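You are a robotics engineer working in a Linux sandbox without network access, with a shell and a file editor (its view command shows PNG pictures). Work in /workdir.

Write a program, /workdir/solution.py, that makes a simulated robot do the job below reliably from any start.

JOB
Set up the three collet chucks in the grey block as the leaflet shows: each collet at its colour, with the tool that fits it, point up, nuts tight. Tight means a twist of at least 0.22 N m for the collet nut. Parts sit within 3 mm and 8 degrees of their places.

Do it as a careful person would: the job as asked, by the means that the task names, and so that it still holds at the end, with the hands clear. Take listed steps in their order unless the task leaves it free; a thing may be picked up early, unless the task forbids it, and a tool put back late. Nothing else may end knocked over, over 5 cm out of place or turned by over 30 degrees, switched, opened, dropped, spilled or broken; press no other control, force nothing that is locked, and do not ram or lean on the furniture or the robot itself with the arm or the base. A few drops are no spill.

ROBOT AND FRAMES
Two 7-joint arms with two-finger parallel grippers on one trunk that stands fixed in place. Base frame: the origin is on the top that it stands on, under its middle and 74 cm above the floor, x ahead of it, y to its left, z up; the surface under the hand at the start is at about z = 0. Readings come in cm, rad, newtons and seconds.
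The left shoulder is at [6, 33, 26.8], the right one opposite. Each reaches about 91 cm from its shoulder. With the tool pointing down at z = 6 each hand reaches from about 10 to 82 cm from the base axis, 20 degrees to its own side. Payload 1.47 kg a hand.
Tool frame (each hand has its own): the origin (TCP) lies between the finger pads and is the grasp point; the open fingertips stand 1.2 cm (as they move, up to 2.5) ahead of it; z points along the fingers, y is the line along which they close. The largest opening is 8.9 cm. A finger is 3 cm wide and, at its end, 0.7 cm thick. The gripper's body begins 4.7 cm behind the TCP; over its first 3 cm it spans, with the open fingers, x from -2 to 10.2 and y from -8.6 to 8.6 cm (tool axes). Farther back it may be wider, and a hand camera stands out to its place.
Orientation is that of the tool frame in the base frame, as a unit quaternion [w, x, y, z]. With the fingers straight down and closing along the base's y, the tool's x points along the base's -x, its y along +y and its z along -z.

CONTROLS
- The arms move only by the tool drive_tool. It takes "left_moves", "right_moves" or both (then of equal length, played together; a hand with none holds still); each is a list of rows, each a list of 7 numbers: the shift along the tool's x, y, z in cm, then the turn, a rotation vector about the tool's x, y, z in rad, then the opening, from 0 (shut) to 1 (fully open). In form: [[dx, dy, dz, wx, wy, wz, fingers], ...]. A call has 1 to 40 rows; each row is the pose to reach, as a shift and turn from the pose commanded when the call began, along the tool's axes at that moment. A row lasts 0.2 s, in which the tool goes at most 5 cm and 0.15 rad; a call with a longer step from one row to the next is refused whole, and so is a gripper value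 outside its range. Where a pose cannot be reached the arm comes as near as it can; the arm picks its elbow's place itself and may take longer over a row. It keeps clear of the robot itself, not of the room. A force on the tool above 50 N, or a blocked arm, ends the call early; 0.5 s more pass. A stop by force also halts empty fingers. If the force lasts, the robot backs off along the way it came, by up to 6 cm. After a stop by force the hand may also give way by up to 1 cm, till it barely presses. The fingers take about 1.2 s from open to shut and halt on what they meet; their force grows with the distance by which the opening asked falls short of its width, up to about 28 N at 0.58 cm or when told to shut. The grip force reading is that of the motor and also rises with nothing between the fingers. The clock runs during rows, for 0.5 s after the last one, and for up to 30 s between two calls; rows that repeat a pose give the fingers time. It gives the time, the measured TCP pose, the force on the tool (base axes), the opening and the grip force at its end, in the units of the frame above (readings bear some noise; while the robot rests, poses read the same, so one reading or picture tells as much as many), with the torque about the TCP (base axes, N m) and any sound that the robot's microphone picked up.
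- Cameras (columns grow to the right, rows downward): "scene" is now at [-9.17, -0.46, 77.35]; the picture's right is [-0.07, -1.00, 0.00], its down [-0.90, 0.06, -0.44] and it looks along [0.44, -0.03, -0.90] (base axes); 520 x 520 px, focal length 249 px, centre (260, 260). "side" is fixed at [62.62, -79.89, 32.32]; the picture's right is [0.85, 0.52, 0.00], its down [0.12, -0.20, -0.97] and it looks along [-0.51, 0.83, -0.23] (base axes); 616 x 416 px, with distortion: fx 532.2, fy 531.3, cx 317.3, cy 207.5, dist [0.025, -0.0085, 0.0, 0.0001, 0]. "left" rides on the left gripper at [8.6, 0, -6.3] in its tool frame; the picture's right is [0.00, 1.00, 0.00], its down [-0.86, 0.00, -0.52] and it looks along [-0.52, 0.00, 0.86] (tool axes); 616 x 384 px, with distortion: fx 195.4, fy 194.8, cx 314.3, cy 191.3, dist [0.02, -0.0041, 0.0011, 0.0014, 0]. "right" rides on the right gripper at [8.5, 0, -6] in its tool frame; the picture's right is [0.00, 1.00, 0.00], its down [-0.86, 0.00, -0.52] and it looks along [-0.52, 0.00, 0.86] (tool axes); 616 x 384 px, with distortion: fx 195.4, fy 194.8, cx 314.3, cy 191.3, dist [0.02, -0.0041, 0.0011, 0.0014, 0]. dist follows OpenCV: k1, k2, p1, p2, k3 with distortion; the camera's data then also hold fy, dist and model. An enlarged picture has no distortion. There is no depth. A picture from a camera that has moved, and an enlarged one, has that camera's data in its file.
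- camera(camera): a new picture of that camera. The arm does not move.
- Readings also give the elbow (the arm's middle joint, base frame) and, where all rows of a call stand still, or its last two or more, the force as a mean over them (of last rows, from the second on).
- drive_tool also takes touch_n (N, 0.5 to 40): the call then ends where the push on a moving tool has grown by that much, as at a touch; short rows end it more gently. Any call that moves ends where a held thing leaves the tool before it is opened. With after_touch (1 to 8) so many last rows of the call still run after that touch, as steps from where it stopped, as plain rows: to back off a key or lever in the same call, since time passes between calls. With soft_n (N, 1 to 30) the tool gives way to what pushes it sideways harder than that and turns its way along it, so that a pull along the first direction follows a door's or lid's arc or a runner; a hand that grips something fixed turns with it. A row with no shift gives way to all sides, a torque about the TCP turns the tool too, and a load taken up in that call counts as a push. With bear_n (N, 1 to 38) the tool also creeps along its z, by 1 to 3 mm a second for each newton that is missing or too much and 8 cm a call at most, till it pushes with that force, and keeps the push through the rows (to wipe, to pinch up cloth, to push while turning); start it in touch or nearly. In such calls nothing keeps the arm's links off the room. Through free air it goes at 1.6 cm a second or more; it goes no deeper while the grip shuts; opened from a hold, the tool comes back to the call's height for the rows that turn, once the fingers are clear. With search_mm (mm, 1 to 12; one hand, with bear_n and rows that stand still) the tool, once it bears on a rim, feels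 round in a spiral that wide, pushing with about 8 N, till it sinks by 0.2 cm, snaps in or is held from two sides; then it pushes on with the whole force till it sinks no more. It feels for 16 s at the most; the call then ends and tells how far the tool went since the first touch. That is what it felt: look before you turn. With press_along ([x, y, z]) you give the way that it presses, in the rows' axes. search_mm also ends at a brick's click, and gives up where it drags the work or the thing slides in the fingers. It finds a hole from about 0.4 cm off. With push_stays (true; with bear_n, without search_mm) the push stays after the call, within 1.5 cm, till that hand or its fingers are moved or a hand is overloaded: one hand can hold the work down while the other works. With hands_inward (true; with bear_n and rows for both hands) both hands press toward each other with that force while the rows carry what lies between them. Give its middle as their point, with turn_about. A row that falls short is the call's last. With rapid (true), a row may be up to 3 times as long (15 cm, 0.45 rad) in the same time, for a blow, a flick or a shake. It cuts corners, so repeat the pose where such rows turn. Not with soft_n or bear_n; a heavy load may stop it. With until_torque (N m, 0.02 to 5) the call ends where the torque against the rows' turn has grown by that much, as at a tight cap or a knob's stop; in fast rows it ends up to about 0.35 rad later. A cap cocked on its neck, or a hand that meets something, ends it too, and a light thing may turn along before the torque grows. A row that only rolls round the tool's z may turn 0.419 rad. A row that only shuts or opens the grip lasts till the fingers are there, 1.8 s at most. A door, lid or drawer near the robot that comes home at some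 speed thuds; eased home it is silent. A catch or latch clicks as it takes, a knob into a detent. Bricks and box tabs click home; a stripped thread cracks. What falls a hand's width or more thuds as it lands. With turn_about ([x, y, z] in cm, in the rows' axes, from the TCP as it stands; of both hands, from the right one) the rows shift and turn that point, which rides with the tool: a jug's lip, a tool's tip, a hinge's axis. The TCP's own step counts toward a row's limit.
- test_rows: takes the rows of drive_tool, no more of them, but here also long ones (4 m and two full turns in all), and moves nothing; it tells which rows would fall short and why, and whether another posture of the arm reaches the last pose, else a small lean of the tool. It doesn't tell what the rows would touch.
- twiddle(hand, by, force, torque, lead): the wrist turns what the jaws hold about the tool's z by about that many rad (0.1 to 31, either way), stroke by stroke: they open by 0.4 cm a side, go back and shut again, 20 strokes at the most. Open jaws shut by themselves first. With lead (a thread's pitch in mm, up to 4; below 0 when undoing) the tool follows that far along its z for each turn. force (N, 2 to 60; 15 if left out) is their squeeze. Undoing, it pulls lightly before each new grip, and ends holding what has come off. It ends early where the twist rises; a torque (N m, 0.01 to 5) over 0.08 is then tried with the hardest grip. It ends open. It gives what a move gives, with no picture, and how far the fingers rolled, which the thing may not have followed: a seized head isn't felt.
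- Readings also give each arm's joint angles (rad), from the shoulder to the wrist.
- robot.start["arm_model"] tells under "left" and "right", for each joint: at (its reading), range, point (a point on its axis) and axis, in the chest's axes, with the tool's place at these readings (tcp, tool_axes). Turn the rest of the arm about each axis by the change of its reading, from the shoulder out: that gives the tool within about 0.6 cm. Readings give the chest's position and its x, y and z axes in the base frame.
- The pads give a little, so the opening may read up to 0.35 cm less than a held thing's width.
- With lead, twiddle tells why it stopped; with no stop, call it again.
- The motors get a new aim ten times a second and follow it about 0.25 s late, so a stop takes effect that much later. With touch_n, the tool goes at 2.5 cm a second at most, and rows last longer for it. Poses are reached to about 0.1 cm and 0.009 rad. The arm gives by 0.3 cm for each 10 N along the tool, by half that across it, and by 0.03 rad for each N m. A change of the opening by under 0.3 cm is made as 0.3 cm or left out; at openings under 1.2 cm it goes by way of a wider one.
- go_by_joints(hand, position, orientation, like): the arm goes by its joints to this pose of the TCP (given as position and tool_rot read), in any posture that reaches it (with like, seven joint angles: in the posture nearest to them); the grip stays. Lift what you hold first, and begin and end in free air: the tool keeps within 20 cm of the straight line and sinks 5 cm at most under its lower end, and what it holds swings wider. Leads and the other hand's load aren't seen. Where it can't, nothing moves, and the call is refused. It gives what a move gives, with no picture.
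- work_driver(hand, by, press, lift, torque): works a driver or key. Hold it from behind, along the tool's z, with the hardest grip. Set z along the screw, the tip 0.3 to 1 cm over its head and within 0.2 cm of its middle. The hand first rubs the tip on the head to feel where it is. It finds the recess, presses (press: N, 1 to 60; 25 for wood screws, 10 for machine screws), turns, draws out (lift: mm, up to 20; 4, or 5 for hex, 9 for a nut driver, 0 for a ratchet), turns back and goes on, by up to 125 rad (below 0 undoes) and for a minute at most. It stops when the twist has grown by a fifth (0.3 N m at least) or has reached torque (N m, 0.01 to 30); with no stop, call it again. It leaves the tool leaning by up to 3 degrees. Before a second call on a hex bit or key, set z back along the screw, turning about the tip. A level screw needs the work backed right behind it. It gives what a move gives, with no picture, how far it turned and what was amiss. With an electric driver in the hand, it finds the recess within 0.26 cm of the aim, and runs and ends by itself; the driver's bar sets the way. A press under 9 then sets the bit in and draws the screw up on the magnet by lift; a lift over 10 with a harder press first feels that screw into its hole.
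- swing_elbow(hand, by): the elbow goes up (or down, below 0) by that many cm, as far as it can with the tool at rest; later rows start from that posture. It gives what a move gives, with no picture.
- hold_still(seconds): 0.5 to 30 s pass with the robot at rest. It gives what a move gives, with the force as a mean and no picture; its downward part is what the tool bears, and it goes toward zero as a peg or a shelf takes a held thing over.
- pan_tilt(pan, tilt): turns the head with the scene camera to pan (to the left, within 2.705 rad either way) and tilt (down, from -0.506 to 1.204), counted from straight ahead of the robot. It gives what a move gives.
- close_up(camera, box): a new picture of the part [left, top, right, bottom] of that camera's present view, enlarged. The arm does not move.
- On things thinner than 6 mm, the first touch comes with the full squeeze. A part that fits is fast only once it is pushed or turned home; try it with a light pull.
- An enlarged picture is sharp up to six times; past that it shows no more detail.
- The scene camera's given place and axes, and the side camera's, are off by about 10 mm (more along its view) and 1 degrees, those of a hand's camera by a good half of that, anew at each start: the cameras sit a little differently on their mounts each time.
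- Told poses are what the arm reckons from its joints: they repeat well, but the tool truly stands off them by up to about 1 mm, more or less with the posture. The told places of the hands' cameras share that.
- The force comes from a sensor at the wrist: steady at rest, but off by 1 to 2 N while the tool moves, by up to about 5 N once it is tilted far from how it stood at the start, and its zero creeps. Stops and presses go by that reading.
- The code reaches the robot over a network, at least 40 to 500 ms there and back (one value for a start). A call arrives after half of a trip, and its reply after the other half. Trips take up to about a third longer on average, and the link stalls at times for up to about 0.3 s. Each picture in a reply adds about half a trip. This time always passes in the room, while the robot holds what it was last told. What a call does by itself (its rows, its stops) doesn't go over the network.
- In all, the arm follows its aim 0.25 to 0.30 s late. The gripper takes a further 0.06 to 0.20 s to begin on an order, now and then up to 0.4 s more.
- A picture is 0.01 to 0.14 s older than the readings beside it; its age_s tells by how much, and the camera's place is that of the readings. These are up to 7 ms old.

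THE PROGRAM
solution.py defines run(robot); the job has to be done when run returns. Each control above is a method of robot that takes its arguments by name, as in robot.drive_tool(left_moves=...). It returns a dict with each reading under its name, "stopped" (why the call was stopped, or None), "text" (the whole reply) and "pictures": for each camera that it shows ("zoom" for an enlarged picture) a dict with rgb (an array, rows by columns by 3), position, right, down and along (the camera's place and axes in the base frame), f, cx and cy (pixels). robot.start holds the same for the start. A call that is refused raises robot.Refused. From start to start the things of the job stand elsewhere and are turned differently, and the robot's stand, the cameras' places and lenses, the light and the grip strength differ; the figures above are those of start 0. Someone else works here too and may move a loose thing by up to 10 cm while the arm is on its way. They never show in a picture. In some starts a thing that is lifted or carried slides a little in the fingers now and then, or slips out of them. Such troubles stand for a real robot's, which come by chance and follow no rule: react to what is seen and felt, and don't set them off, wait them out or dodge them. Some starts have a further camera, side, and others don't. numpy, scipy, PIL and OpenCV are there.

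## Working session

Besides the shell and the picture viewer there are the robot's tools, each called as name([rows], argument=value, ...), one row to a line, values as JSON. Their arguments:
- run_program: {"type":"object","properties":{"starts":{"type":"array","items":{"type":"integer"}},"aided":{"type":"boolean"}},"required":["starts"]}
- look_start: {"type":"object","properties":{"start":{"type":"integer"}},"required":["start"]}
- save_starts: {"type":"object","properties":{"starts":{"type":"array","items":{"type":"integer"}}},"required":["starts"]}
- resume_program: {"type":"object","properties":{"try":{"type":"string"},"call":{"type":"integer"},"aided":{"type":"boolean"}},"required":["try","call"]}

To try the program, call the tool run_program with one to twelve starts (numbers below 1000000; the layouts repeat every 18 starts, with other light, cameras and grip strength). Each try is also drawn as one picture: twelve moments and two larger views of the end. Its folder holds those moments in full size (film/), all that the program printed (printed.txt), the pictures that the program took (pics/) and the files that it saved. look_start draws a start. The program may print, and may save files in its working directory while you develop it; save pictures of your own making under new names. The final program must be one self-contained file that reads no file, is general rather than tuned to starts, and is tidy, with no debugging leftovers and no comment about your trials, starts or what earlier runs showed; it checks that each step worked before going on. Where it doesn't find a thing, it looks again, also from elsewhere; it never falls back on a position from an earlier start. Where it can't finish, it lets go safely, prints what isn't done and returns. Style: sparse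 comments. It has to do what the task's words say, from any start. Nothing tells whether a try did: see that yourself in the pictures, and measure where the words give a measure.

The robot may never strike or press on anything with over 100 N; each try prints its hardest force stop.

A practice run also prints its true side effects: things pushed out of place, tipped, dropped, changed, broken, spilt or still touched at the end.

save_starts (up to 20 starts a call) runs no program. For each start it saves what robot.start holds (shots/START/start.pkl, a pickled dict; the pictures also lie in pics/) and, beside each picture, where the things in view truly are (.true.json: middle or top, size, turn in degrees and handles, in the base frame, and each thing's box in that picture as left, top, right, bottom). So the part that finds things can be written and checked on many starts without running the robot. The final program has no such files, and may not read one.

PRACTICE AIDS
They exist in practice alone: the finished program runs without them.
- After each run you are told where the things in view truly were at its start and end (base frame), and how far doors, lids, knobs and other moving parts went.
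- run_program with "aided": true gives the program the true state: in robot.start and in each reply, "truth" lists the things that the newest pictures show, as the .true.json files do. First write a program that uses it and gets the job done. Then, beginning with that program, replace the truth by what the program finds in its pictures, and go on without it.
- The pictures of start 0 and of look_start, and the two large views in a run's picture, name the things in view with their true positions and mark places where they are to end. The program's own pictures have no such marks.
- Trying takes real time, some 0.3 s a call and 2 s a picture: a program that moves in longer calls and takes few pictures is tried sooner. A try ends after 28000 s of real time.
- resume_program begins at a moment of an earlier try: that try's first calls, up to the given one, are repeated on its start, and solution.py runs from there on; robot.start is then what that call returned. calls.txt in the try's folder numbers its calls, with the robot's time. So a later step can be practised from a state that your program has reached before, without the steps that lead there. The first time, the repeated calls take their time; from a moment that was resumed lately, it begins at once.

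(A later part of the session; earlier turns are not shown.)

```bash
cd /workdir && cat src/f_fit.py src/e_shapes.py
```

```text
# ---------------------------------------------------------------- fitting shapes to pictures

def lookup(image, uv):
    uv = np.clip(np.round(uv), 0, np.array(image.shape[1::-1]) - 1).astype(int)
    return image[uv[..., 1], uv[..., 0]]


def nudge(p):
    return pose(p[:3], rot(p[3:6]))


class Edges:
    """Points on a shape's outlines, and where the picture shows an edge within reach (cm) of each."""

    def __init__(self, view, shape, seen, reach, behind=None, hidden=None):
        self.view = view
        scale = view.f / max(3.0, apply(seen, shape.middle)[2])
        self.points, self.normals, inner, outer = self.sample(view, shape, seen, behind)
        at = view.pixels(apply(seen, self.points))
        keep = view.inside(at, 4) & (inner != outer)
        if hidden is not None:
            keep &= ~lookup(hidden, at)
        self.points, self.normals, at, inner, outer = (a[keep] for a in (self.points, self.normals, at, inner, outer))
        self.expected, self.scale = len(at), scale
        self.found, self.weights = at, np.zeros(len(at))
        if len(at):
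            self.search(at, inner, outer, max(2.0, reach * scale))

    @staticmethod
    def sample(view, shape, seen, behind):
        drawn = list(shape.outlines(view, seen))
        order = np.zeros(view.size[::-1], np.uint8)
        for k, (_, uv, _) in enumerate(drawn):
            fill(order, uv, k + 1)
        materials = np.array([TABLE] + [piece[0] for piece in drawn])
        parts = []
        for k, (material, uv, corners) in enumerate(drawn):
            sides = np.roll(uv, -1, 0) - uv
            lengths = np.maximum(norm(sides, axis=1), 1e-6)
            ends = np.cumsum(lengths)
            along = np.arange(1.5, ends[-1], np.clip(ends[-1] / 300, 3, 12))
            side = np.searchsorted(ends, along)
            share = 1 - (ends[side] - along) / lengths[side]
            points = corners[side] + share[:, None] * (np.roll(corners, -1, 0) - corners)[side]
            normals = unit(sides[side, ::-1] * (1, -1))
            at = view.pixels(apply(seen, points))
            beyond = lookup(order, at + 2 * normals)
            outer = materials[beyond]
            if behind is not None:
                outer = np.where(beyond == 0, lookup(behind, at + 2 * normals), outer)
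            keep = (lookup(order, at - 1.5 * normals) == k + 1) & (beyond <= k) & (points[:, 2] > shape.sunk)
            parts.append((points[keep], normals[keep], np.full(keep.sum(), material), outer[keep]))
        return (np.concatenate(column) for column in zip(*parts))

    def search(self, at, inner, outer, reach):
        offsets = np.arange(-reach - 4, reach + 4.01, 0.5)
        along = self.normals[:, ::-1] * (1, -1)
        profile = 0
        for aside in (-1.2, 0, 1.2):
            uv = (at[:, None] + offsets[:, None] * self.normals[:, None] + aside * along[:, None]).astype(np.float32)
            profile = profile + cv2.remap(self.view.tones, uv[..., 0], uv[..., 1], cv2.INTER_LINEAR,
                                          borderMode=cv2.BORDER_REPLICATE) / 3
        contrast = SHADES[inner] - SHADES[outer]
        coloured = np.isin(inner, COLOURED) | np.isin(outer, COLOURED)
        contrast = unit(contrast - 0.8 * coloured[:, None] * contrast.mean(1, keepdims=True))
        drop = -2 * gaussian_filter1d(np.einsum("ntc,nc->nt", profile, contrast), 2, axis=1, order=1)
        vague = (inner == STEEL) & (outer != DARK) & ~coloured | (outer == UNKNOWN)
        drop = np.where(vague[:, None], np.abs(drop), drop)
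        peaks = (drop >= np.roll(drop, 1, 1)) & (drop > np.roll(drop, -1, 1)) & (np.abs(offsets) <= reach)
        merit = np.where(peaks, np.minimum(drop, 0.12 + 0.3 * drop), 0) * np.exp(-0.7 * (offsets / reach) ** 2)
        best, rows = np.clip(merit.argmax(1), 1, len(offsets) - 2), np.arange(len(at))
        a, b, c = (drop[rows, best + k] for k in (-1, 0, 1))
        off = offsets[best] + 0.25 * np.clip((a - c) / np.minimum(a - 2 * b + c, -1e-6), -2, 2)
        self.found = at + off[:, None] * self.normals
        self.weights = np.where(merit.max(1) > 0.012, np.clip(b / 0.06, 0, 1), 0)

    def misses(self, seen):
        return ((self.view.pixels(apply(seen, self.points)) - self.found) * self.normals).sum(1)

    def support(self, seen, even=False):
        """The share of the outline that lies on edges of the picture; if even, all four sides count alike."""
        on = (np.abs(self.misses(seen)) < 0.8 + 0.03 * self.scale) * np.minimum(1, 2 * self.weights)
        if not even:
            return on.sum() / max(self.expected, 20)
        sides = np.round(np.arctan2(*self.normals.T) * 2 / np.pi).astype(int) % 4
        return (np.bincount(sides, on, 4) / np.maximum(np.bincount(sides, minlength=4), 4)).mean()


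def adjust(all_edges, place, spread, p, tolerance):
    """The parameters p (expected within spread of zero) whose pose place(p) puts the outlines on their edges."""
    def misses(q):
        return np.concatenate([edges.misses(place(q)) for edges in all_edges])

    spread = np.asarray(spread, float)
    sure = np.concatenate([edges.weights * min(1, 40 / (edges.expected + 1)) for edges in all_edges])
    for leeway in (2 * tolerance, tolerance):
        r = misses(p)
        J = np.transpose([(misses(p + 1e-3 * spread * axis) - r) / 1e-3 if s else 0 * r
                          for s, axis in zip(spread, np.eye(len(p)))])
        relative, step = p / np.maximum(spread, 1e-9), 0 * p
        for _ in range(4):
            weighted = J.T * sure / (1 + ((r + J @ step) / leeway) ** 2) / 0.5 ** 2
            step = -np.linalg.solve(weighted @ J + np.eye(len(p)), weighted @ r + relative)
        p = p + step * spread
    return p


def fit(view, shape, place, spread, reach, masks, even=False):
    """Fits the parameters of the shape's pose place(p) to the picture. Gives them and their support."""
    p, back = np.zeros(len(spread)), inverse(view.T)
    for near in (reach, 0.7 * reach, 0.45 * reach, 0.25 * reach + 0.03, 0.1 * reach + 0.05, 0.08):
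        edges = Edges(view, shape, back @ place(p), near, *masks)
        p = adjust([edges], lambda q: back @ place(q), spread, p, max(0.6, 0.3 * near * edges.scale))
    return p, edges.support(back @ place(p), even)


def fit_pose(view, shape, starts, frame, spread, reach, masks, enough=2.0, even=False):
    """The best fit from any of the starts (the likeliest first), and its support.

    spread tells how far the shape may shift along and turn about the frame's axes, and spin about its own."""
    best = 0.0, starts[0]
    for rank, start in enumerate(starts):
        def moved(p):
            return frame @ nudge(p) @ inverse(frame) @ start @ pose(turn=rot(Z * p[6]))

        p, support = fit(view, shape, moved, spread, reach, masks, even)
        if support > best[0] + 0.02 + 0.002 * rank:
            best = support, moved(p)
        if support > enough:
            break
    return best[::-1]


def spun_to_slots(view, T):
    """The chuck's pose T, spun so that its slots lie on the edges that the picture shows round its flange."""
    light = np.log(cv2.GaussianBlur(view.tones.mean(2), (0, 0), 1) + 0.03)
    outward, eye = np.array([heading(rad(a)) for a in range(360)]), apply(inverse(T), view.T[:3, 3])
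    rings = [(radius, z, side * Z) for radius in (1.85, 2.05) for z, side in ((6.7, 1), (4.8, -1))]
    shank, score = [Solid.rod(2 * Z, 9.6 * Z, 1.55)], 0
    for radius, z, normal in rings + [(2.3, 5.0, outward), (2.3, 6.5, outward)]:
        ring = radius * outward + z * Z
        rays, uv = unit(eye - ring), view.project(apply(T, ring)).astype(np.float32)
        seen = ((rays * normal).sum(1) > 0.2) & view.inside(uv, 2) & ~lookup(view.blocked, uv)
        seen &= clearance(np.linspace(ring, ring + 5 * rays, 12, axis=1), 0, shank) > 0.08
        shades = cv2.remap(light, uv[None, :, 0], uv[None, :, 1], cv2.INTER_LINEAR)[0]
        change = np.sqrt(ramp(np.abs(gaussian_filter1d(shades, 1.5, order=1, mode="wrap")), 0, 0.15))
        change = gaussian_filter1d(np.where(seen, change, 0.3), 1.5, mode="wrap")
        half = round(np.degrees(np.arcsin(0.805 / radius)))
        score = score + sum(np.roll(change, -a) for a in (90 - half, 90 + half, 270 - half, 270 + half))
    return T @ pose(turn=rot(Z * rad(score.argmax())))


def point_forward(view, shape, T):
    """A lying tool's pose T, turned end for end if the picture shows its flutes beginning on the foot's side."""
    middle, axis = apply(T, shape.middle), T[:3, 2]
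    across, angles = unit(np.cross(axis, view.T[:3, 3] - middle)), np.linspace(-1, 1, 21)[:, None]
    ring = shape.radius * (np.cos(angles) * np.cross(across, axis) + np.sin(angles) * across)
    uv = view.project(middle + np.linspace(-2.6, 2.6, 131)[:, None, None] * axis + ring).astype(np.float32)
    seen = view.inside(uv) & ~lookup(view.blocked, uv)
    light = np.log(cv2.remap(view.tones.mean(2), uv, None, cv2.INTER_LINEAR) + 0.1)
    fine, coarse = (gaussian_filter1d(light, blur, axis=0, order=1) for blur in (3, 12))
    change = np.abs(fine - coarse).mean(1)
    if seen.mean() > 0.95 and change[15:50].max() > 1.3 * change[-50:-15].max():
        return shape.end_for_end(T)
    return T


def hollow_end_down(view, T, hidden):
    """A nut's pose T, turned end for end if the picture shows a hollow top or a flat foot."""
    eye = apply(inverse(T), view.T[:3, 3])
    level = NUT.length * (eye[2] > NUT.length / 2)
    uv = view.project(apply(T, [circle(level, radius) for radius in np.linspace(1.0, 1.6, 7)])).astype(np.float32)
    seen, scale = (view.inside(uv) & ~lookup(hidden | view.blocked, uv)).all(0), view.scale(T[:3, 3])
    if seen.mean() < 0.35 or scale < 12 or abs(unit(eye - level * Z)[2]) < 0.25:
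        return T
    light = cv2.GaussianBlur(view.tones.mean(2), (0, 0), max(0.8, 0.04 * scale))
    contrast = np.median(np.ptp(np.log(cv2.remap(light, uv, None, cv2.INTER_LINEAR) + 0.01), axis=0)[seen])
    return NUT.end_for_end(T) if (contrast > 0.55 if level else contrast < 0.35) else T


def mount_from_fingers(views, mount):
    """The camera's true pose in the tool frame, from pictures of its own fingers, and how well they bear it out."""
    def outline(view, mount, reach):
        view.T = view.tool @ mount
        return Edges(view, fingers_shape(view.width), inverse(mount), reach, None, view.linkage())

    aside = np.arange(-1.35, 1.4, 0.15)
    shifts, score = np.array(list(itertools.product(aside, aside, np.arange(-3.25, 3.3, 0.25)))), 0
    for view in views:
        edges = outline(view, mount, 0)
        light = cv2.GaussianBlur(np.minimum(view.tones.mean(2), 0.9), (0, 0), 0.05 * edges.scale)
        uv = view.pixels(apply(inverse(mount), edges.points[::4]) - shifts[:, None])
        out = 0.1 * edges.scale * edges.normals[::4]
        score = score + ((lookup(light, uv + out) - lookup(light, uv - out)) * view.inside(uv)).mean(1)
    mount, p = mount @ pose(shifts[score.argmax()]), np.zeros(6)
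    for reach in (0.2, 0.14, 0.1, 0.07, 0.06):
        all_edges = [outline(view, mount @ nudge(p), reach) for view in views]
        tolerance = max(0.5, 0.3 * reach * all_edges[0].scale)
        p = adjust(all_edges, lambda q: inverse(mount @ nudge(q)), [1] * 3 + [0.012] * 3, p, tolerance)
    return mount @ nudge(p), np.mean([edges.support(inverse(mount @ nudge(p))) for edges in all_edges])


# gain: the area (cm2) explained; share: of a full match; seen, bare: shares in view and showing the table
Match = namedtuple("Match", "shape T gain share seen bare clutter")


class Evidence:
    """What each pixel tells for each material, beyond what the known things (the backdrop) account for."""

    def __init__(self, view, backdrop):
        self.view, self.open = view, (backdrop == TABLE).astype(np.float32)
        self.gains = view.likeness - np.take_along_axis(view.likeness, backdrop[None], 0)
        self.gains = np.where(backdrop == TABLE, self.gains, np.maximum(self.gains, 0))
        self.gains[TABLE] = (view.likeness[TABLE] - 1) * self.open
        self.seen = (backdrop != UNKNOWN).astype(np.float32)

    def spots(self, shape, count, least):
        """Pixels that show most of the shape's key material."""
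        size = 0.6 if shape is BLOCK else np.clip(np.ptp(shape.keyed, axis=0)[:2].min() / 3, 0.3, 4)
        height = min(shape.anchor[2], 2.5 if shape.round else 20)
        view, found = self.view, []
        blur = np.clip(size * view.scale(view.at_height(view.size / 2, height)), 1.5, 40)
        small = cv2.resize(np.maximum(self.gains[shape.key], 0), None, fx=1.5 / blur, fy=1.5 / blur,
                           interpolation=cv2.INTER_AREA)
        small = cv2.GaussianBlur(small, (0, 0), 1.5)
        for _ in range(count):
            v, u = np.unravel_index(small.argmax(), small.shape)
            if small[v, u] < least:
                break
            found.append((np.array([u, v]) + 0.5) * blur / 1.5 - 0.5)
            cv2.circle(small, (int(u), int(v)), 5, 0, -1)
        return found

    def match(self, shape, poses, reach):
        """The best match of the poses, each shifted level by up to reach."""
        view, middle = self.view, np.mean([apply(T, shape.middle) for T in poses], 0)
        eye, scale = view.T[:3, 3], 28 / shape.span
        spread = max(norm(apply(T, shape.middle) - middle) for T in poses)
        half, slide = int(36 + spread * scale), int(np.ceil(reach * scale))
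        aimed = pose(eye, rot(swing(view.T[:3, 2], unit(middle - eye))) @ view.T[:3, :3])
        lens = Lens(aimed, scale * norm(middle - eye), (half, half), (2 * half + 1,) * 2)
        side = 2 * (half + slide) + 1
        fine = (np.stack(np.meshgrid(*[np.arange(2 * side)] * 2, indexing="xy"), -1) - side + 0.5) / 2 / lens.f
        uv = view.project(apply(aimed, 10 * np.dstack([fine, np.ones(fine.shape[:2])]))).astype(np.float32)

        def warped(image):
            return cv2.resize(cv2.remap(image, uv, None, cv2.INTER_LINEAR), (side, side), interpolation=cv2.INTER_AREA)

        gains = {m: warped(self.gains[m]) for m in {TABLE} | {piece[0] for piece in shape.pieces}}
        worth = {TABLE: 0.5, STEEL: 0.6, HOLE: 0.7, **dict.fromkeys((RED, BLUE, YELLOW), 2.0)}
        best = None
        for T in poses:
            stencil = shape.paint(np.zeros(lens.size, np.uint8), lens, T)
            masks = {m: stencil == m for m in gains}
            masks[TABLE] = masks[TABLE] & (cv2.dilate(stencil, np.ones((9, 9))) > 0)
            score = sum(worth.get(m, 1) * cv2.matchTemplate(gains[m], mask.astype(np.float32), cv2.TM_CCORR)
                        for m, mask in masks.items() if mask.any())
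            if best is None or score.max() > best[0]:
                best = score.max(), np.unravel_index(score.argmax(), score.shape), T, masks
        gain, (v, u), T, masks = best
        window = np.s_[v:v + 2 * half + 1, u:u + 2 * half + 1]
        due = sum(worth.get(m, 1) * (0.4 if m == STEEL else 1) * mask for m, mask in masks.items() if m != TABLE)
        shown = (due * warped(self.open)[window]).sum() / due.sum()
        centre = apply(T, shape.middle)
        moved = lens.at_height(lens.project(centre) + (u - slide, v - slide), centre[2])
        seen, bare = ((due * warped(image)[window]).sum() / due.sum()
                      for image in (self.seen, self.gains[TABLE] + self.open))
        return Match(shape, shifted(T, moved - centre), gain / scale ** 2, gain / due.sum() / max(shown, 0.5),
                     seen, bare, -gains[TABLE][window][masks[TABLE]].mean())


# ---------------------------------------------------------------- what the things look like

def circle(z, radius, y=0.0):
    angles = np.linspace(0, 2 * np.pi, 48, endpoint=False)
    return np.stack([radius * np.cos(angles), y + radius * np.sin(angles), z + 0 * angles], 1)


def lathe(material, *profile):
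    return material, np.vstack([circle(z, radius) for z, radius in profile]), None


def disc(material, z, radius, side=1, y=0.0):
    return material, circle(z, radius, y), side * Z


def box(material, xs, ys, zs, normal=None):
    return material, np.array(list(itertools.product(xs, ys, zs)), float), normal


class Shape:
    """Convex pieces (material, corners, normal if flat) stacked along z, with the foot at the origin.

    key is the material to search for. bulk lists (pose, half sizes) of the solids that fill the shape."""

    def __init__(self, name, key, pieces, bulk=None, count=1):
        self.name, self.key, self.pieces, self.count = name, key, pieces, count
        self.corners = np.vstack([piece[1] for piece in pieces])
        low, high = self.corners.min(0), self.corners.max(0)
        self.middle, self.length, self.radius = (low + high) / 2, high[2], high[:2].max()
        self.span = norm(self.corners - self.middle, axis=1).max()
        self.levels = np.array([piece[1][:, 2].mean() for piece in pieces]).round(3)
        self.keyed = np.vstack([corners for material, corners, _ in pieces if material == key])
        self.anchor, self.round, self.sunk = self.keyed.mean(0), bulk is None, -np.inf
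        self.bulk = bulk or [(pose((0, 0, (a + b) / 2)), (radius, (b - a) / 2)) for a, b, radius in
                             {(c[:, 2].min(), c[:, 2].max(), norm(c[:, :2], axis=1).max().round(2))
                              for _, c, normal in pieces if normal is None and len(c) > 8}]

    def outlines(self, lens, seen):
        """Material, pixels and corners of each piece's outline, back to front; seen is the pose before the lens."""
        eye = inverse(seen)[:3, 3]
        for k in np.argsort(-np.abs(self.levels - eye[2]), kind="stable"):
            material, corners, normal = self.pieces[k]
            if normal is None or normal @ unit(eye - corners[0]) > 0.05:
                points = apply(seen, corners)
                if points[:, 2].max() > 1:
                    uv = np.clip(lens.pixels(points), -2e4, 2e4)
                    hull = cv2.convexHull(uv.astype(np.float32), returnPoints=False)[:, 0]
                    yield material, uv[hull], corners[hull]

    def paint(self, image, lens, T, value=None):
        for material, uv, _ in self.outlines(lens, inverse(lens.T) @ T):
            fill(image, uv, material if value is None else value)
        return image

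    def above(self, level):
        """The pieces, cut off below that level."""
        return [(material, np.column_stack([corners[:, :2], np.maximum(corners[:, 2], level)]), normal)
                for material, corners, normal in self.pieces if corners[:, 2].max() > level + 0.1]

    def balls(self, T):
        """Rows of x, y, z, radius that cover a round shape at pose T."""
        return np.array([(*apply(T @ part, z * Z), radius + 0.2) for part, (radius, half) in self.bulk
                         for z in np.linspace(-half, half, 2 * int(np.ceil(half / radius)) + 1)[1::2]])

    def cut(self, level):
        """What shows of a round shape that is sunk up to that level."""
        if level <= 0:
            return self
        shape = Shape(self.name, self.key, self.above(level))
        shape.sunk = level + 0.02
        return shape

    def end_for_end(self, T):
        return T @ pose(Z * self.length, rot(X * np.pi))

    def settled(self, T, floor=0.0):
        return shifted(T, Z * (floor - apply(T, self.corners)[:, 2].min()))


BLOCK_TOP, SOCKETS = 5.36, (7.5, 0, -7.5)
CARRIER_PITCH, RACK_PITCH = 6.8, 4.8


def block_shape():
    pieces = [box(SLATE, (-3.82, 3.82), (-end, end), (0, top)) for end, top in ((13.9, 0.4), (11.78, BLOCK_TOP))]
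    for colour, y in zip((RED, BLUE, YELLOW), SOCKETS):
        label = (y - 2.23, y + 2.23)
        pieces += [box(colour, (-3.61, -2.645), label, [BLOCK_TOP], Z), box(colour, [-3.82], label, (3.65, 4.95), -X)]
        pieces += [box(BRIGHT, (-0.67, 0.67), (y + side * 1.77, y + side * 2.72), [BLOCK_TOP + 0.82], Z)
                   for side in (-1, 1)]
    bulk = (0.3, (3.82, 13.9, 0.3)), (2.7, (3.82, 11.8, 2.7)), (5.6, (0.7, 10.3, 0.6))
    return Shape("grey block", BLUE, pieces, [(pose(z * Z), half) for z, half in bulk])


def chuck_shape():
    wing = np.linspace(-1, 1, 21) * np.arccos(0.805 / 2.3)
    flange = [(DARK, np.array([(side * 2.3 * np.cos(a), 2.3 * np.sin(a), z) for a in wing for z in (4.8, 6.7)]), None)
              for side in (-1, 1)] + [box(DARK, (-0.9, 0.9), (-1.63, 1.63), (4.8, 6.7))]
    nose = [lathe(DARK, (6.7, 1.51), (7, 1.51)), lathe(STEEL, (7, 1.51), (8.3, 1.51)),
            lathe(STEEL, (8.3, 1.37), (9.45, 1.34), (9.6, 1.23))]
    return Shape("chuck", DARK, [lathe(STEEL, (0, 0.88), (4.8, 1.58)), *flange, *nose], count=3)


def collet_shape(name, colour, bore):
    return Shape(name, colour, [lathe(STEEL, (0, 0.87), (0.7, 1), (2.45, 1)), lathe(colour, (2.45, 1), (3.27, 1)),
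                                lathe(STEEL, (3.27, 0.98), (3.4, 0.88)), disc(colour, 3.4, 0.86),
                                disc(STEEL, 3.4, bore + 0.17), disc(HOLE, 3.4, bore + 0.06)])


def tool_shape(name, material, radius, tip):
    face = [disc(BRIGHT, 8.8, tip)] * (material == STEEL)
    return Shape(name, material, [lathe(material, (0, radius), (8.4, radius), (8.8, tip)), *face])


def wooden_shape(name, half, pitch, hole):
    x, y, z = half
    return Shape(name, WOOD, [box(FLANK, (-x, x), (-y, y), (0.25, 2 * z)), box(WOOD, (-x, x), (-y, y), [2 * z], Z)]
                 + [disc(HOLE, 2 * z, hole, y=k * pitch) for k in (-1, 0, 1) if hole], [(pose((0, 0, z)), half)])


def sheet_shape(name, low):
    sheet = np.array([(0.528 * z - 9.65, y, z) for z in (low, 26.4) for y in (-21, 21)])
    return Shape(name, PAPER, [(PAPER, sheet, None)],
                 [(pose((-0.9, 0, 12.3), rot(Y * 0.486)), (2, 21, 15)), (pose((4, 0, 8)), (6, 21, 8))])


def fingers_shape(width):
    tip, pad = tip_reach(width) - 0.228, 0.497 * width
    layers = (1.383, 0, 0.22, 3.48, -0.105), (1.638, 0.22, 0.687, 3.5, 0), (0.836, 0.687, 1.38, 3.5, 0.89)
    pieces = [box(DARK, (-x, x), (side * (pad + inner), side * (pad + outer)), (tip - back, tip - front))
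              for side in (-1, 1) for x, inner, outer, back, front in layers]
    return Shape("fingers", DARK, pieces, bulk=[None])


BLOCK, CHUCK = block_shape(), chuck_shape()
LYING_CHUCK = Shape("lying chuck", DARK, CHUCK.pieces + [disc(DARK, 9.6, 1.05)])
CARRIER = wooden_shape("chuck carrier", (2.9, 10, 2.7), CARRIER_PITCH, 1.62)
RACK = wooden_shape("drill block", (2, 7, 1.5), RACK_PITCH, 0)
TOPS = {BLOCK: (3.8, 11.8, BLOCK_TOP), CARRIER: (2.9, 10, 5.4), RACK: (2, 7, 3)}
LEAFLET, PRINT = sheet_shape("leaflet", 0), sheet_shape("leaflet above its foot", 4)
BORE = Shape("empty hole", HOLE, [disc(HOLE, 2.5, 0.42)], bulk=[None])
NUT = Shape("nut", DARK, [lathe(DARK, (0, 1.88), (1.8, 1.87), (2.05, 1.74)), disc(HOLE, 2.05, 0.74),
                          disc(HOLE, 0, 1.4, -1)], count=3)
COLLETS = [collet_shape("red collet", RED, 0.42), collet_shape("blue collet", BLUE, 0.52),
           collet_shape("yellow collet", YELLOW, 0.62)]
TOOLS = [tool_shape("gold drill", GOLD, 0.4, 0.05), tool_shape("silver reamer", STEEL, 0.5, 0.38),
         tool_shape("black tap", DARK, 0.6, 0.35)]
ALIKE = [[BLOCK], [LEAFLET], [CARRIER, RACK], [NUT, CHUCK, TOOLS[2]]] + [[shape] for shape in COLLETS + TOOLS[:2]]
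```

```bash
cd /workdir && cat src/d_see.py && cat src/c_hand.py | sed -n 1,400p
```

```text
# ---------------------------------------------------------------- pictures

TABLE, HOLE, DARK, SLATE, STEEL, BRIGHT, RED, BLUE, YELLOW, GOLD, WOOD, FLANK, PAPER, UNKNOWN = range(14)
SHADES = np.array([(1, 1, 1), (.1, .1, .1), (.3, .27, .32), (.5, .55, .7), (1.05, 1, 1.05), (1.8, 1.6, 1.7),
                   (1.7, .5, .5), (.5, .7, 1.6), (1.9, 1.4, .3), (1.2, .7, .1), (1.4, 1, .65), (.8, .55, .32),
                   (1.6, 1.5, 1.4), (1, 1, 1)])
COLOURED = (RED, BLUE, YELLOW, GOLD, WOOD, FLANK)


def ramp(x, zero, one):
    return np.clip((x - zero) / (one - zero), 0, 1)


def hues(tones):
    """Lightness, redness and blueness on a log scale."""
    r, g, b = np.moveaxis(np.log(tones + 0.06) - np.log(1.06), -1, 0).astype(np.float32)
    return (r + g + b) / 3, r - g, b - g


def likeness(tones, burnt):
    """For each material, how much each pixel (given relative to the table's colour) looks like it."""
    light, a, b = hues(tones)
    chroma = np.hypot(a, b)
    grey, black = ramp(chroma, 0.28, 0.18), ramp(light, -0.7, -1.05)
    white = burnt * grey * ramp(light, 0.1, 0.2)
    table = ramp(chroma, 0.075, 0.04) * (1 - black) * ramp(light, 0.55, 0.35) * (1 - white)
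    cream = ramp(a - b, 0.03, 0.06) * ramp(chroma, 0.2, 0.14) * ramp(light, -0.6, -0.3)
    bluish = ramp(b, 0.035, 0.07) * grey
    dark = np.maximum(black * grey, bluish * ramp(light, -0.05, -0.3) * ramp(a, -0.04, 0))
    warm = ramp(-b, 0.1, 0.2) * ramp(a, 0.03, 0.1) * ramp(a + b, 0.45, 0.25)
    golden = ramp(-b - a, 0.15, 0.35)
    wood = warm * (1 - golden) * ramp(a, 0.1, 0.17)
    return np.array([
        table, ramp(light, -0.4, -0.8), dark,
        np.maximum(black * grey, bluish * ramp(light, 0.3, 0.1) * ramp(a, 0.06, 0.02)),
        np.maximum(grey * (1 - 0.3 * table - 0.6 * dark), 0.4 * wood), grey * (0.4 + 0.6 * ramp(light, 0, 0.35)),
        ramp(a + b, 0.2, 0.45) * ramp(a, 0.2, 0.35), ramp(b, 0.24, 0.36), warm * golden, warm * golden,
        *[np.maximum(wood, 0.4 * black)] * 2, np.clip(cream + white, 0.45, 1) * (1 - table), 1 + 0 * table], np.float32)


def fill(image, uv, value):
    cv2.fillConvexPoly(image, np.round(np.clip(uv, -2e4, 2e4) * 16).astype(np.int32), int(value), shift=4)


def picture_pose(picture):
    axes = np.transpose([picture["right"], picture["down"], picture["along"]])
    return pose(picture["position"], Rotation.from_matrix(axes).as_matrix())


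class Lens:
    """A pinhole camera at pose T (x to the right, y down, z along the view)."""

    def __init__(self, T, f, centre, size):
        self.T, self.f, self.centre, self.size = T, f, np.array(centre, float), np.array(size)

    def pixels(self, seen):
        return self.centre + self.f * seen[..., :2] / np.maximum(seen[..., 2:], 0.5)

    def project(self, points):
        return self.pixels(apply(inverse(self.T), points))

    def at_height(self, uv, z):
        uv = (np.asarray(uv, float) - self.centre) / self.f
        rays = np.concatenate([uv, np.ones_like(uv[..., :1])], -1) @ self.T[:3, :3].T
        return self.T[:3, 3] + rays * (z - self.T[2, 3]) / np.minimum(rays[..., 2:], -0.02)

    def scale(self, point):
        """Pixels for each cm at that point."""
        return self.f / max(0.5, apply(inverse(self.T), point)[2])

    def inside(self, uv, border=0):
        return ((uv >= border) & (uv <= self.size - 1 - border)).all(-1)

    def grid(self):
        return np.stack(np.meshgrid(*map(np.arange, self.size)), -1)


class View(Lens):
    """An undistorted picture whose colours are taken relative to the table's."""

    def __init__(self, picture, camera, tool, width, robot_solids):
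        self.rgb = np.asarray(picture["rgb"], np.float32)
        centre = picture["cx"] - 0.5, picture["cy"] - 0.5
        super().__init__(tool @ camera.mount, picture["f"], centre, self.rgb.shape[1::-1])
        self.camera, self.tool, self.width = camera, tool, width
        balls = gripper_balls(width)[:-4]
        self.robot = [Solid(s.T, s.half, s.slack + 0.5) for s in robot_solids]
        self.robot += [Solid.ball(apply(tool, b[:3]), b[3] + 0.25) for b in balls]
        self.blocked = self.covered(self.robot)
        smooth = cv2.GaussianBlur(self.rgb, (0, 0), 0.9)
        self.ground = self.at_height(self.grid(), 0)
        ahead, aside = np.abs(self.ground[..., 0] - 30), np.abs(self.ground[..., 1])
        if camera.tint is None:
            camera.tint = commonest_colour(smooth[(ahead < 25) & (aside < 55)])
        light, a, b = hues(smooth / camera.tint)
        bare = (ahead < 40) & (aside < 90) & (np.hypot(a, b) < 0.03) & (np.abs(light) < 0.6) & (smooth.max(2) < 245)
        tint = np.median(smooth[bare], 0) if bare.mean() > 0.1 else camera.tint
        self.tones = (self.rgb / tint).astype(np.float32)
        self.likeness = likeness(smooth / tint, ramp(smooth.max(2), 238, 250))

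    def covered(self, solids):
        image, back = np.zeros(self.size[::-1], np.uint8), inverse(self.T)
        for solid in solids:
            seen = apply(back, solid.corners())
            seen = seen[seen[:, 2] > np.maximum(0.5, 0.05 * norm(seen, axis=1))]
            if len(seen) > 2:
                fill(image, cv2.convexHull(self.pixels(seen).astype(np.float32))[:, 0], 1)
        return image > 0

    def linkage(self):
        """The pixels that the links behind the fingers may cover."""
        tip, pad = tip_reach(self.width), self.width / 2
        return self.covered([Solid(self.tool @ pose((0, side * (pad + 2.2), tip - 5.9)), (1.9, 1.9, 2.3))
                             for side in (-1, 1)])

    def error_at(self, point):
        """How well this picture tells the place of a thing there."""
        ray = point - self.T[:3, 3]
        slant = norm(ray) / max(1, abs(ray[2]))
        return 0.008 * max(0, norm(ray) - 10) * slant + 0.6 / self.scale(point) + (not self.camera.calibrated)


def commonest_colour(pixels):
    pixels = pixels[pixels.min(1) > 45]
    _, a, b = hues(pixels / 130)
    counts, *bounds = np.histogram2d(a, b, 80, [(-0.4, 0.4)] * 2)
    i, j = np.unravel_index(cv2.GaussianBlur(counts, (0, 0), 1).argmax(), counts.shape)
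    return np.median(pixels[np.hypot(a - bounds[0][i] - 0.005, b - bounds[1][j] - 0.005) < 0.025], 0)


class Camera:
    """A hand's camera; mount is its pose in the tool frame."""

    def __init__(self, hand):
        self.hand, self.full = hand, hand.robot.start["pictures"][hand.name]
        self.mount = inverse(hand.T) @ picture_pose(self.full)
        self.tint, self.calibrated = None, False

    def take(self, points):
        """A picture, enlarged so that it just holds the points."""
        hand, full = self.hand, self.full
        size = np.array(full["rgb"].shape[1::-1])
        uv = np.clip(Lens(hand.T @ self.mount, full["f"], (full["cx"], full["cy"]), size).project(points), 0, size)
        half = size * np.clip(((np.ptp(uv, axis=0) + 14) / size).max() / 2, 1 / 12, 1 / 2)
        centre = np.clip((uv.min(0) + uv.max(0)) / 2, half, size - half)
        box = [int(round(v)) for v in (*(centre - half), *(centre + half))]
        picture = hand.robot.close_up(camera=hand.name, box=box)["pictures"]["zoom"]
        return View(picture, self, hand.T, hand.width, hand.arm() + hand.other.body() + POLE)

    def calibrate(self, table_point):
        self.take(around(table_point, 22))
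        views = []
        for width in (1.5, 5, OPENING):
            self.hand.set_gap(width)
            self.hand.rest()
            fingers = 1.2 * fingers_shape(width).corners + SPHERE[::4, None] * 0.6
            views.append(self.take(apply(self.hand.T, fingers).reshape(-1, 3)))
            views[-1].width = width
        mount, support = mount_from_fingers(views, self.mount)
        if support > 0.7:
            self.mount, self.calibrated = mount, True


# ---------------------------------------------------------------- planning an arm's moves

EMPTY = np.zeros((0, 4))
Stance = namedtuple("Stance", "T q width load")  # load: balls that cover what is held, in the tool frame
Plan = namedtuple("Plan", "cost route way q")  # way: the poses up to the route (None: by joints); q: the posture there


class Route:
    """Tool poses to follow with the fingers that wide, the cost of choosing them, and a tag for the caller."""

    def __init__(self, cost, poses, width=OPENING, tag=None):
        self.cost, self.poses, self.width, self.tag = cost, poses, width, tag

    def dearer(self, by):
        return Route(self.cost + by, self.poses, self.width, self.tag)

    def steps(self, n=4):
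        out = [self.poses[0]]
        for A, B in zip(self.poses, self.poses[1:]):
            shift, spin = B[:3, 3] - A[:3, 3], rotvec(A[:3, :3].T @ B[:3, :3])
            out += [pose(A[:3, 3] + shift * k / n, A[:3, :3] @ rot(spin * k / n)) for k in range(1, n + 1)]
        return np.array(out)


def place_balls(T, balls):
    return np.einsum("...ij,kj->...ki", T[..., :3, :3], balls[:, :3]) + T[..., None, :3, 3]


def lowest_point(T, width, load=EMPTY):
    balls = np.vstack([gripper_balls(width), load])
    return (place_balls(T, balls)[..., 2] - balls[:, 3]).min(-1)


def hand_gap(T, solids, width, load=EMPTY):
    """Room to spare round a hand at poses T; the bulky parts ask for more than the fingertips."""
    balls = gripper_balls(width)
    balls[:, 3] += np.where(balls[:, 3] < 0.6, 0, np.where(balls[:, 3] < 1.5, 0.2, 0.5))
    balls = np.vstack([balls, load])
    centres = place_balls(T, balls)
    return np.minimum(clearance(centres, balls[:, 3], solids), (centres[..., 2] - balls[:, 3]).min(-1))


class Planner:
    """Finds ways from a stance to routes. solids are avoided on the way there, near along the route itself."""

    def __init__(self, hand, stance, solids, near):
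        self.chain, self.stance, self.solids, self.near = hand.chain, stance, solids, near
        self.robot_parts = POLE + hand.other.body()

    def gap(self, T):
        return hand_gap(T, self.solids, self.stance.width, self.stance.load)

    def self_gap(self, T, width):
        balls = gripper_balls(width)
        return clearance(place_balls(T, balls), balls[:, 3], self.chain.column + self.robot_parts)

    def arm_gap(self, q, solids):
        """Room to spare round the arm's links."""
        chain = self.chain
        centres, radii = chain.balls(q), chain.radii
        room = clearance(centres[:, 1:], radii[1:], solids + self.robot_parts)
        room = np.minimum(room, (centres[..., 2] - radii).min(1))
        own = clearance(centres[:, 5:], radii[5:], chain.column)
        balls = gripper_balls(OPENING)[-5:]
        hand = np.concatenate([place_balls(chain.tools(q), balls), centres[:, 7:]], 1)
        gaps = norm(hand[:, :, None] - centres[:, None, :3], axis=-1) - radii[:3]
        fold = (gaps - np.concatenate([balls[:, 3], radii[7:]])[:, None]).min((1, 2))
        return np.minimum(np.minimum(room, own), fold + 2) - 1.5

    def follow(self, q, paths):
        """The postures that the arm takes along paths (n, steps, 4, 4), and which paths it keeps to."""
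        postures, kept = [], np.ones(len(q), bool)
        least = min(0.06, self.chain.margin(self.stance.q) - 0.02)
        for k in range(paths.shape[1]):
            after, miss = self.chain.solve(q, paths[:, k], 3)
            kept &= (miss < 0.4) & (np.abs(after - q).max(1) < 0.7) & (self.chain.margin(after) > least)
            q = after
            postures.append(q)
        return np.stack(postures, 1), kept

    def posture_cost(self, Q):
        """Cost of postures (n, steps, 7) along routes; infinite where the arm has no room."""
        gap = self.arm_gap(Q.reshape(-1, 7), self.near).reshape(Q.shape[:2]).min(1)
        elbow = self.chain.balls(Q[:, -1])[:, 3, 2]
        return (np.where(gap > 0, 0.2 * np.maximum(0, 4 - gap), np.inf) + 0.02 * np.maximum(0, 50 - elbow)
                + 4 * np.maximum(0, 0.5 - self.chain.margin(Q).min(1))
                + 2 * np.maximum(0, 0.5 - np.abs(Q[..., 5]).min(1)) + 4 * (Q[:, -1, 5] < 0))

    def arc(self, B, long_way, rise, steep):
        """Round the arm's base to B, higher by rise; a steep arc goes straight up first and straight down last."""
        A, base = self.stance.T, self.chain.base
        a, b = A[:3, 3] - base, B[:3, 3] - base
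        spin = wrap(bearing(B[:3, 1]) - bearing(A[:3, 1]))
        spin -= long_way * 2 * np.pi * np.sign(spin)
        tilt = rotvec(A[:3, :3].T @ rot(-spin * Z) @ B[:3, :3])
        t = np.linspace(0, 1, 33)[1:, None]
        s = ramp(t, 1 / 8, 7 / 8) if steep else t
        azimuth = bearing(a) + s * (bearing(b) - bearing(a))
        radius = np.hypot(*a[:2]) * (1 - s) + np.hypot(*b[:2]) * s
        radius += np.maximum(0, 27 - radius) * np.sin(np.pi * s) * min(1, norm(a - b) / 25)
        level = a[2] + s * (b[2] - a[2])
        level += np.maximum(0, min(a[2], b[2]) + rise - level) * ramp(np.minimum(t, 1 - t), 0, 1 / (8 if steep else 3))
        path = np.tile(np.eye(4), (len(s), 1, 1))
        path[:, :3, :3] = rot(s * spin * Z) @ A[:3, :3] @ rot(s * tilt)
        path[:, :3, 3] = base + np.hstack([radius * np.cos(azimuth), radius * np.sin(azimuth), level])
        return path

    def roomy(self, path):
        """Tells whether the hand has room all along a path; near a tight end, less will do."""
        path = np.concatenate([[self.stance.T], path])
        away = norm(path - path[[0, -1], None], axis=(2, 3))
        return all((gap > np.minimum(least, (gap[[0, -1], None] - 0.15 + 0.1 * away).min(0))).all()
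                   for gap, least in ((self.gap(path), 1.2), (self.self_gap(path, self.stance.width), 2.0)))

    def straight_plans(self, routes):
        """Ways to the routes that keep the arm's posture."""
        start, tried = self.stance, []
        for route, long_way in itertools.product(routes, (0, 1)):
            for rise, steep in (0, 0), (3, 0), (3, 1), (7, 0), (7, 1), (12, 0), (12, 1), (20, 1), (30, 1):
                path = self.arc(route.poses[0], long_way, rise, steep)
                if self.roomy(path):
                    tried.append((route, path, 0.01 * rise))
                    break
        if not tried:
            return []
        paths = np.array([np.concatenate([path, route.steps()]) for route, path, _ in tried])
        Q, kept = self.follow(np.tile(start.q, (len(tried), 1)), paths)
        plans, least = [], min(0, self.arm_gap(start.q[None], self.solids)[0] - 0.3)
        for k in np.flatnonzero(kept):
            route, path, cost = tried[k]
            transit = Q[k, :len(path)]
            if self.arm_gap(transit, self.solids).min() > least:
                cost += self.posture_cost(Q[k, None, len(path):])[0] + 0.1 * np.abs(np.diff(transit, axis=0)).sum()
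                plans.append(Plan(route.cost + cost, route, path, transit[-1]))
        return plans

    def joint_plans(self, routes):
        """Postures from which the routes can be followed."""
        start = self.stance.q
        seeds = [np.vstack([start, self.chain.seeds(route.poses[-1])]) for route in routes]
        which = np.repeat(np.arange(len(routes)), len(seeds[0]))
        paths = np.array([route.steps()[::-1] for route in routes])[which]
        q, miss = self.chain.solve(np.vstack(seeds), paths[:, 0], 30)
        good = np.flatnonzero((miss < 0.1) & (self.chain.margin(q) > 0.06))
        if not len(good):
            return []
        Q, kept = self.follow(q[good], paths[good])
        cost = self.posture_cost(Q[:, ::-1]) + 0.1 * np.abs(Q[:, -1] - start).sum(1) + np.where(kept, 0.3, np.inf)
        plans = []
        for k, route in enumerate(routes):
            mine, taken = np.flatnonzero(which[good] == k), []
            for j in mine[np.argsort(cost[mine])]:
                if len(taken) < 2 and all(norm(Q[j, -1] - other) > 0.6 for other in taken):
                    taken.append(Q[j, -1])
                    plans.append(Plan(route.cost + cost[j], route, None, Q[j, -1]))
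        return plans

    def joint_way(self, goal):
        """Postures that lead to the goal posture through free air."""
        def gap(q):
            T, width = self.chain.tools(q), self.stance.width
            return np.min([self.gap(T) - 1.5, self.self_gap(T, width) - 2.2, self.arm_gap(q, self.solids)], 0)

        def free(a, b):
            way = np.linspace(a, b, 3 + int(np.abs(b - a).max() / 0.07))
            leeway = [min(0, g) - 0.3 + 4 * np.abs(way - end).max(1) for g, end in zip(end_gaps, ends)]
            return (gap(way) > np.minimum(0.5, np.minimum(*leeway))).all()

        start = self.stance.q
        ends = np.array([start, goal])
        end_gaps = gap(ends)
        if free(start, goal):
            return [goal]
        for rise in (6, 14, 24):
            a, b = self.chain.solve(ends, np.array([shifted(T, Z * rise) for T in self.chain.tools(ends)]), 15)[0]
            if free(a, b) and free(start, a) and free(b, goal):
                return [a, b, goal]
        rng = np.random.default_rng(0)
        for spread in (0.3, 0.6, 1.0, 1.4):
            vias = start + rng.uniform(0.2, 0.8, (80, 1)) * (goal - start) + rng.normal(0, spread, (80, 7))
            vias = vias[self.chain.margin(vias) > 0.15]
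            vias = vias[gap(vias) > 2] if len(vias) else vias
            for via in sorted(vias, key=lambda v: norm(v - start) + norm(v - goal))[:15]:
                if free(start, via) and free(via, goal):
                    return [via, goal]
        return None

    def screen(self, routes):
        """The routes on which the hand itself has room, the cheapest first."""
        kept = []
        for width in {route.width for route in routes}:
            alike = [route for route in routes if route.width == width]
            steps = np.array([route.steps(2) for route in alike])
            room, own = hand_gap(steps, self.near, width).min(1), self.self_gap(steps, width).min(1)
            kept += [route.dearer(1.5 * max(0, 0.8 - r) + 1.5 * max(0, 3.2 - o))
                     for route, r, o in zip(alike, room, own) if r > 0.08 and o > 1.6]
        return sorted(kept, key=lambda route: route.cost)

    def plans(self, routes, sequel=None, batch=16, effort=200):
        """Plans for the routes, the cheapest first. sequel(plan) is the cost of what has to follow a plan."""
        routes, fresh, rated = self.screen(routes)[:10 * batch], [], []
        for spent in range(effort):
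            fresh.sort(key=lambda plan: plan.cost)
            rated.sort(key=lambda plan: plan.cost)
            hopes = [routes[0].cost + 1.5 if routes else np.inf, fresh[0].cost if fresh else np.inf,
                     rated[0].cost - 0.3 - 0.1 * spent if rated else np.inf]
            if min(hopes) == np.inf:
                return
            if hopes[2] == min(hopes):
                yield rated.pop(0)
            elif hopes[1] == min(hopes):
                plan = fresh.pop(0)
                rated.append(plan._replace(cost=plan.cost + (sequel(plan) if sequel else 0)))
            else:
                first, routes = routes[:batch], routes[batch:]
                if len(self.stance.load):
                    fresh += self.straight_plans(first)
                else:
                    fresh += self.straight_plans(first[:6]) + self.joint_plans(first)


def paced(start, path, step=3.5, turn=0.13):
    """Rows of an even pace along a path, starting gently and ending at rest."""
    fine = [T for A, B in zip([start] + list(path), path) for T in between(A, B, step / 4, turn / 4)]
    rows, last = [], start
    for T, following in zip(fine, fine[1:]):
        off = inverse(last) @ following
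        ease = min(1.0, 0.4 + 0.3 * len(rows))
        if norm(off[:3, 3]) > ease * step or norm(rotvec(off[:3, :3])) > ease * turn:
            rows.append(T)
            last = T
    return rows + [path[-1]] * 3


# ---------------------------------------------------------------- moving a hand

class Lost(Trouble):
    """A part has left the fingers."""

    def __init__(self, thing):
        super().__init__(f"the {thing.shape.name} slipped out of the fingers")
        self.thing = thing


class Hand:
    """One arm. aim is its commanded pose; held is the thing in its fingers, at pose grip in the tool frame."""

    def __init__(self, robot, name, readings):
        start = robot.start
        self.robot, self.name, self.readings = robot, name, readings
        self.chain = Chain(start["arm_model"][name], pose(start["chest position"], np.transpose(start["chest axes"])))
        self.other, self.held, self.grip, self.grasp = None, None, None, 0.0
        self.aim, self.opening = self.T, min(1.0, self.width / OPENING)
        self.camera = Camera(self)

    @property
    def T(self):
        w, x, y, z = self.readings[self.name + "_tool_rot"]
        return pose(self.readings[self.name + "_position"], Rotation.from_quat([x, y, z, w]).as_matrix())

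    q = property(lambda self: np.array(self.readings[self.name + "_joint angles"], float))
    width = property(lambda self: self.readings[self.name + "_width"])
    load = property(lambda self: self.held.shape.balls(self.grip) if self.held else EMPTY)
    downward = property(lambda self: (-self.aim[2, :3]).tolist())
    stance = property(lambda self: Stance(self.aim, self.q, self.width, self.load))

    def call(self, control, /, **arguments):
        reply = getattr(self.robot, control)(**arguments)
        self.readings.update(reply)
        if self.held:
            self.held.T = self.T @ self.grip
            if "left the tool" in (reply["stopped"] or ""):
                self.aim = self.T
                self.readings.update(self.robot.drive_tool(**{self.name + "_moves": self.rows([self.aim] * 4)}))
            if self.width < 0.5 * self.grasp:
                self.aim = self.T
                raise Lost(self.disown())
        return reply

    def hold(self, thing, grip):
        self.held, self.grip, self.grasp = thing, grip, self.width
        thing.T, thing.holder = self.T @ grip, self

    def disown(self):
        thing, self.held = self.held, None
        thing.holder = None
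        return thing

    def rows(self, poses):
        """The poses as rows, whose turns run on past a half turn without a jump."""
        rows, last = [], np.zeros(3)
        for D in inverse(self.aim) @ np.array(poses):
            turn = rotvec(D[:3, :3])
            last = min((turn, turn - 2 * np.pi * unit(turn)), key=lambda option: norm(option - last))
            rows.append([*map(float, D[:3, 3]), *map(float, last), float(self.opening)])
        return rows

    def drive(self, poses, **options):
        """Plays the poses as rows. Tells whether the hand got to the last one."""
        while poses:
            count = next((k for k, T in enumerate(poses[:40])
                          if k and norm(rotvec(self.aim[:3, :3].T @ T[:3, :3])) > 2.4), 40)
            part, poses = poses[:count], poses[count:]
            reply = self.call("drive_tool", **{self.name + "_moves": self.rows(part)}, **options)
            off = inverse(part[-1]) @ self.T
            arrived = not reply["stopped"] and norm(off[:3, 3]) < 0.6 and norm(rotvec(off[:3, :3])) < 0.05
            exact = arrived and norm(off[:3, 3]) < 0.15 and "bear_n" not in options
            self.aim = part[-1] @ pose(0.2 * off[:3, 3], rot(0.2 * rotvec(off[:3, :3]))) if exact else self.T
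            if reply["stopped"] and not options and "left the tool" not in reply["stopped"]:
                raise Trouble(f"the {self.name} hand was stopped on its way")
            if not arrived:
                return False
        return True

    def feel(self, *goals, step=0.45, touch=4.0):
        """Goes from goal to goal until the hand touches something. Tells whether it got all the way."""
        poses = [T for A, B in zip((self.aim,) + goals, goals) for T in between(A, B, step, 0.05)]
        return self.drive(poses + [goals[-1]] * 2, touch_n=touch)

    def set_gap(self, width):
        self.opening = float(np.clip(width / OPENING, 0, 1))
        self.drive([self.aim] * 3)

    def rest(self, seconds=0.5):
        self.call("hold_still", seconds=seconds)

    def test(self, poses):
        keep = np.unique(np.linspace(0, len(poses) - 1, min(len(poses), 20)).round().astype(int))
        return self.robot.test_rows(**{self.name + "_moves": self.rows([poses[k] for k in keep])})["text"]

    def in_reach(self, poses):
        return not poses or "every row is in reach" in self.test(poses)

    def arm(self, links=8):
        centres = self.chain.balls(self.q[None])[0]
        return self.chain.column + [Solid.ball(c, r + 1) for c, r in zip(centres[:links], self.chain.radii)]

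    def body(self):
        """This arm and hand as solids for the other one to keep clear of."""
        balls = gripper_balls(self.width)
        balls = np.vstack([balls[balls[:, 3] > 1.1], [0, 0, 0, max(3.0, self.width / 2 + 1.5)]])
        return self.arm(None) + [Solid.ball(apply(self.T, ball[:3]), ball[3] + 1) for ball in balls]

    def go_by_joints(self, way, goal):
        postures = [q for a, b in zip([self.q] + way, way)
                    for q in np.linspace(a, b, 2 + int(np.abs(b - a)[:6].max() / 1.1))[1:]]
        for q, target in zip(postures, list(self.chain.tools(np.array(postures)))[:-1] + [goal]):
            x, y, z, w = Rotation.from_matrix(target[:3, :3]).as_quat()
            try:
                reply = self.call("go_by_joints", hand=self.name, position=target[:3, 3].tolist(),
                                  orientation=[float(v) for v in (w, x, y, z)], like=q.tolist())
            except self.robot.Refused:
                return False
            if reply["stopped"] or norm(self.T[:3, 3] - target[:3, 3]) > 0.5:
                self.aim = self.T
                raise Trouble(f"the {self.name} arm was stopped on its way")
            self.aim = target
        self.rest()
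        return True

    def carry_out(self, plan, planner):
        """Tells whether the hand has come to the start of the plan's route and can follow it."""
        first, *rest = plan.route.poses
        if plan.way is not None:
            return self.in_reach([*plan.way, *rest]) and self.drive(paced(self.aim, plan.way))
        tight = rest and planner.self_gap(rest[-1], plan.route.width) < 2.15
        if tight and "no clear posture" in self.test(rest[-1:]):
            return False
        way = planner.joint_way(plan.q)
        return bool(way) and self.go_by_joints(way, first) and self.in_reach(rest)

    def go(self, routes, solids, near=None, sequel=None):
        """Moves to the first pose of the best route that can be followed. Gives that route, or None."""
        for _ in range(7):
            origin, failed = self.stance, []
            planner = Planner(self, origin, solids, near or solids)
            for plan in itertools.islice(planner.plans(routes, sequel), 40):
                if self.carry_out(plan, planner):
                    return plan.route
                failed += [plan.route.poses[-1]] * (plan.way is None)
                if np.abs(self.q - origin.q).max() > 0.02:
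                    break
            else:
                break
            routes = [route for route in routes if all(norm(route.poses[-1] - T) > 0.01 for T in failed)]
        return None
```

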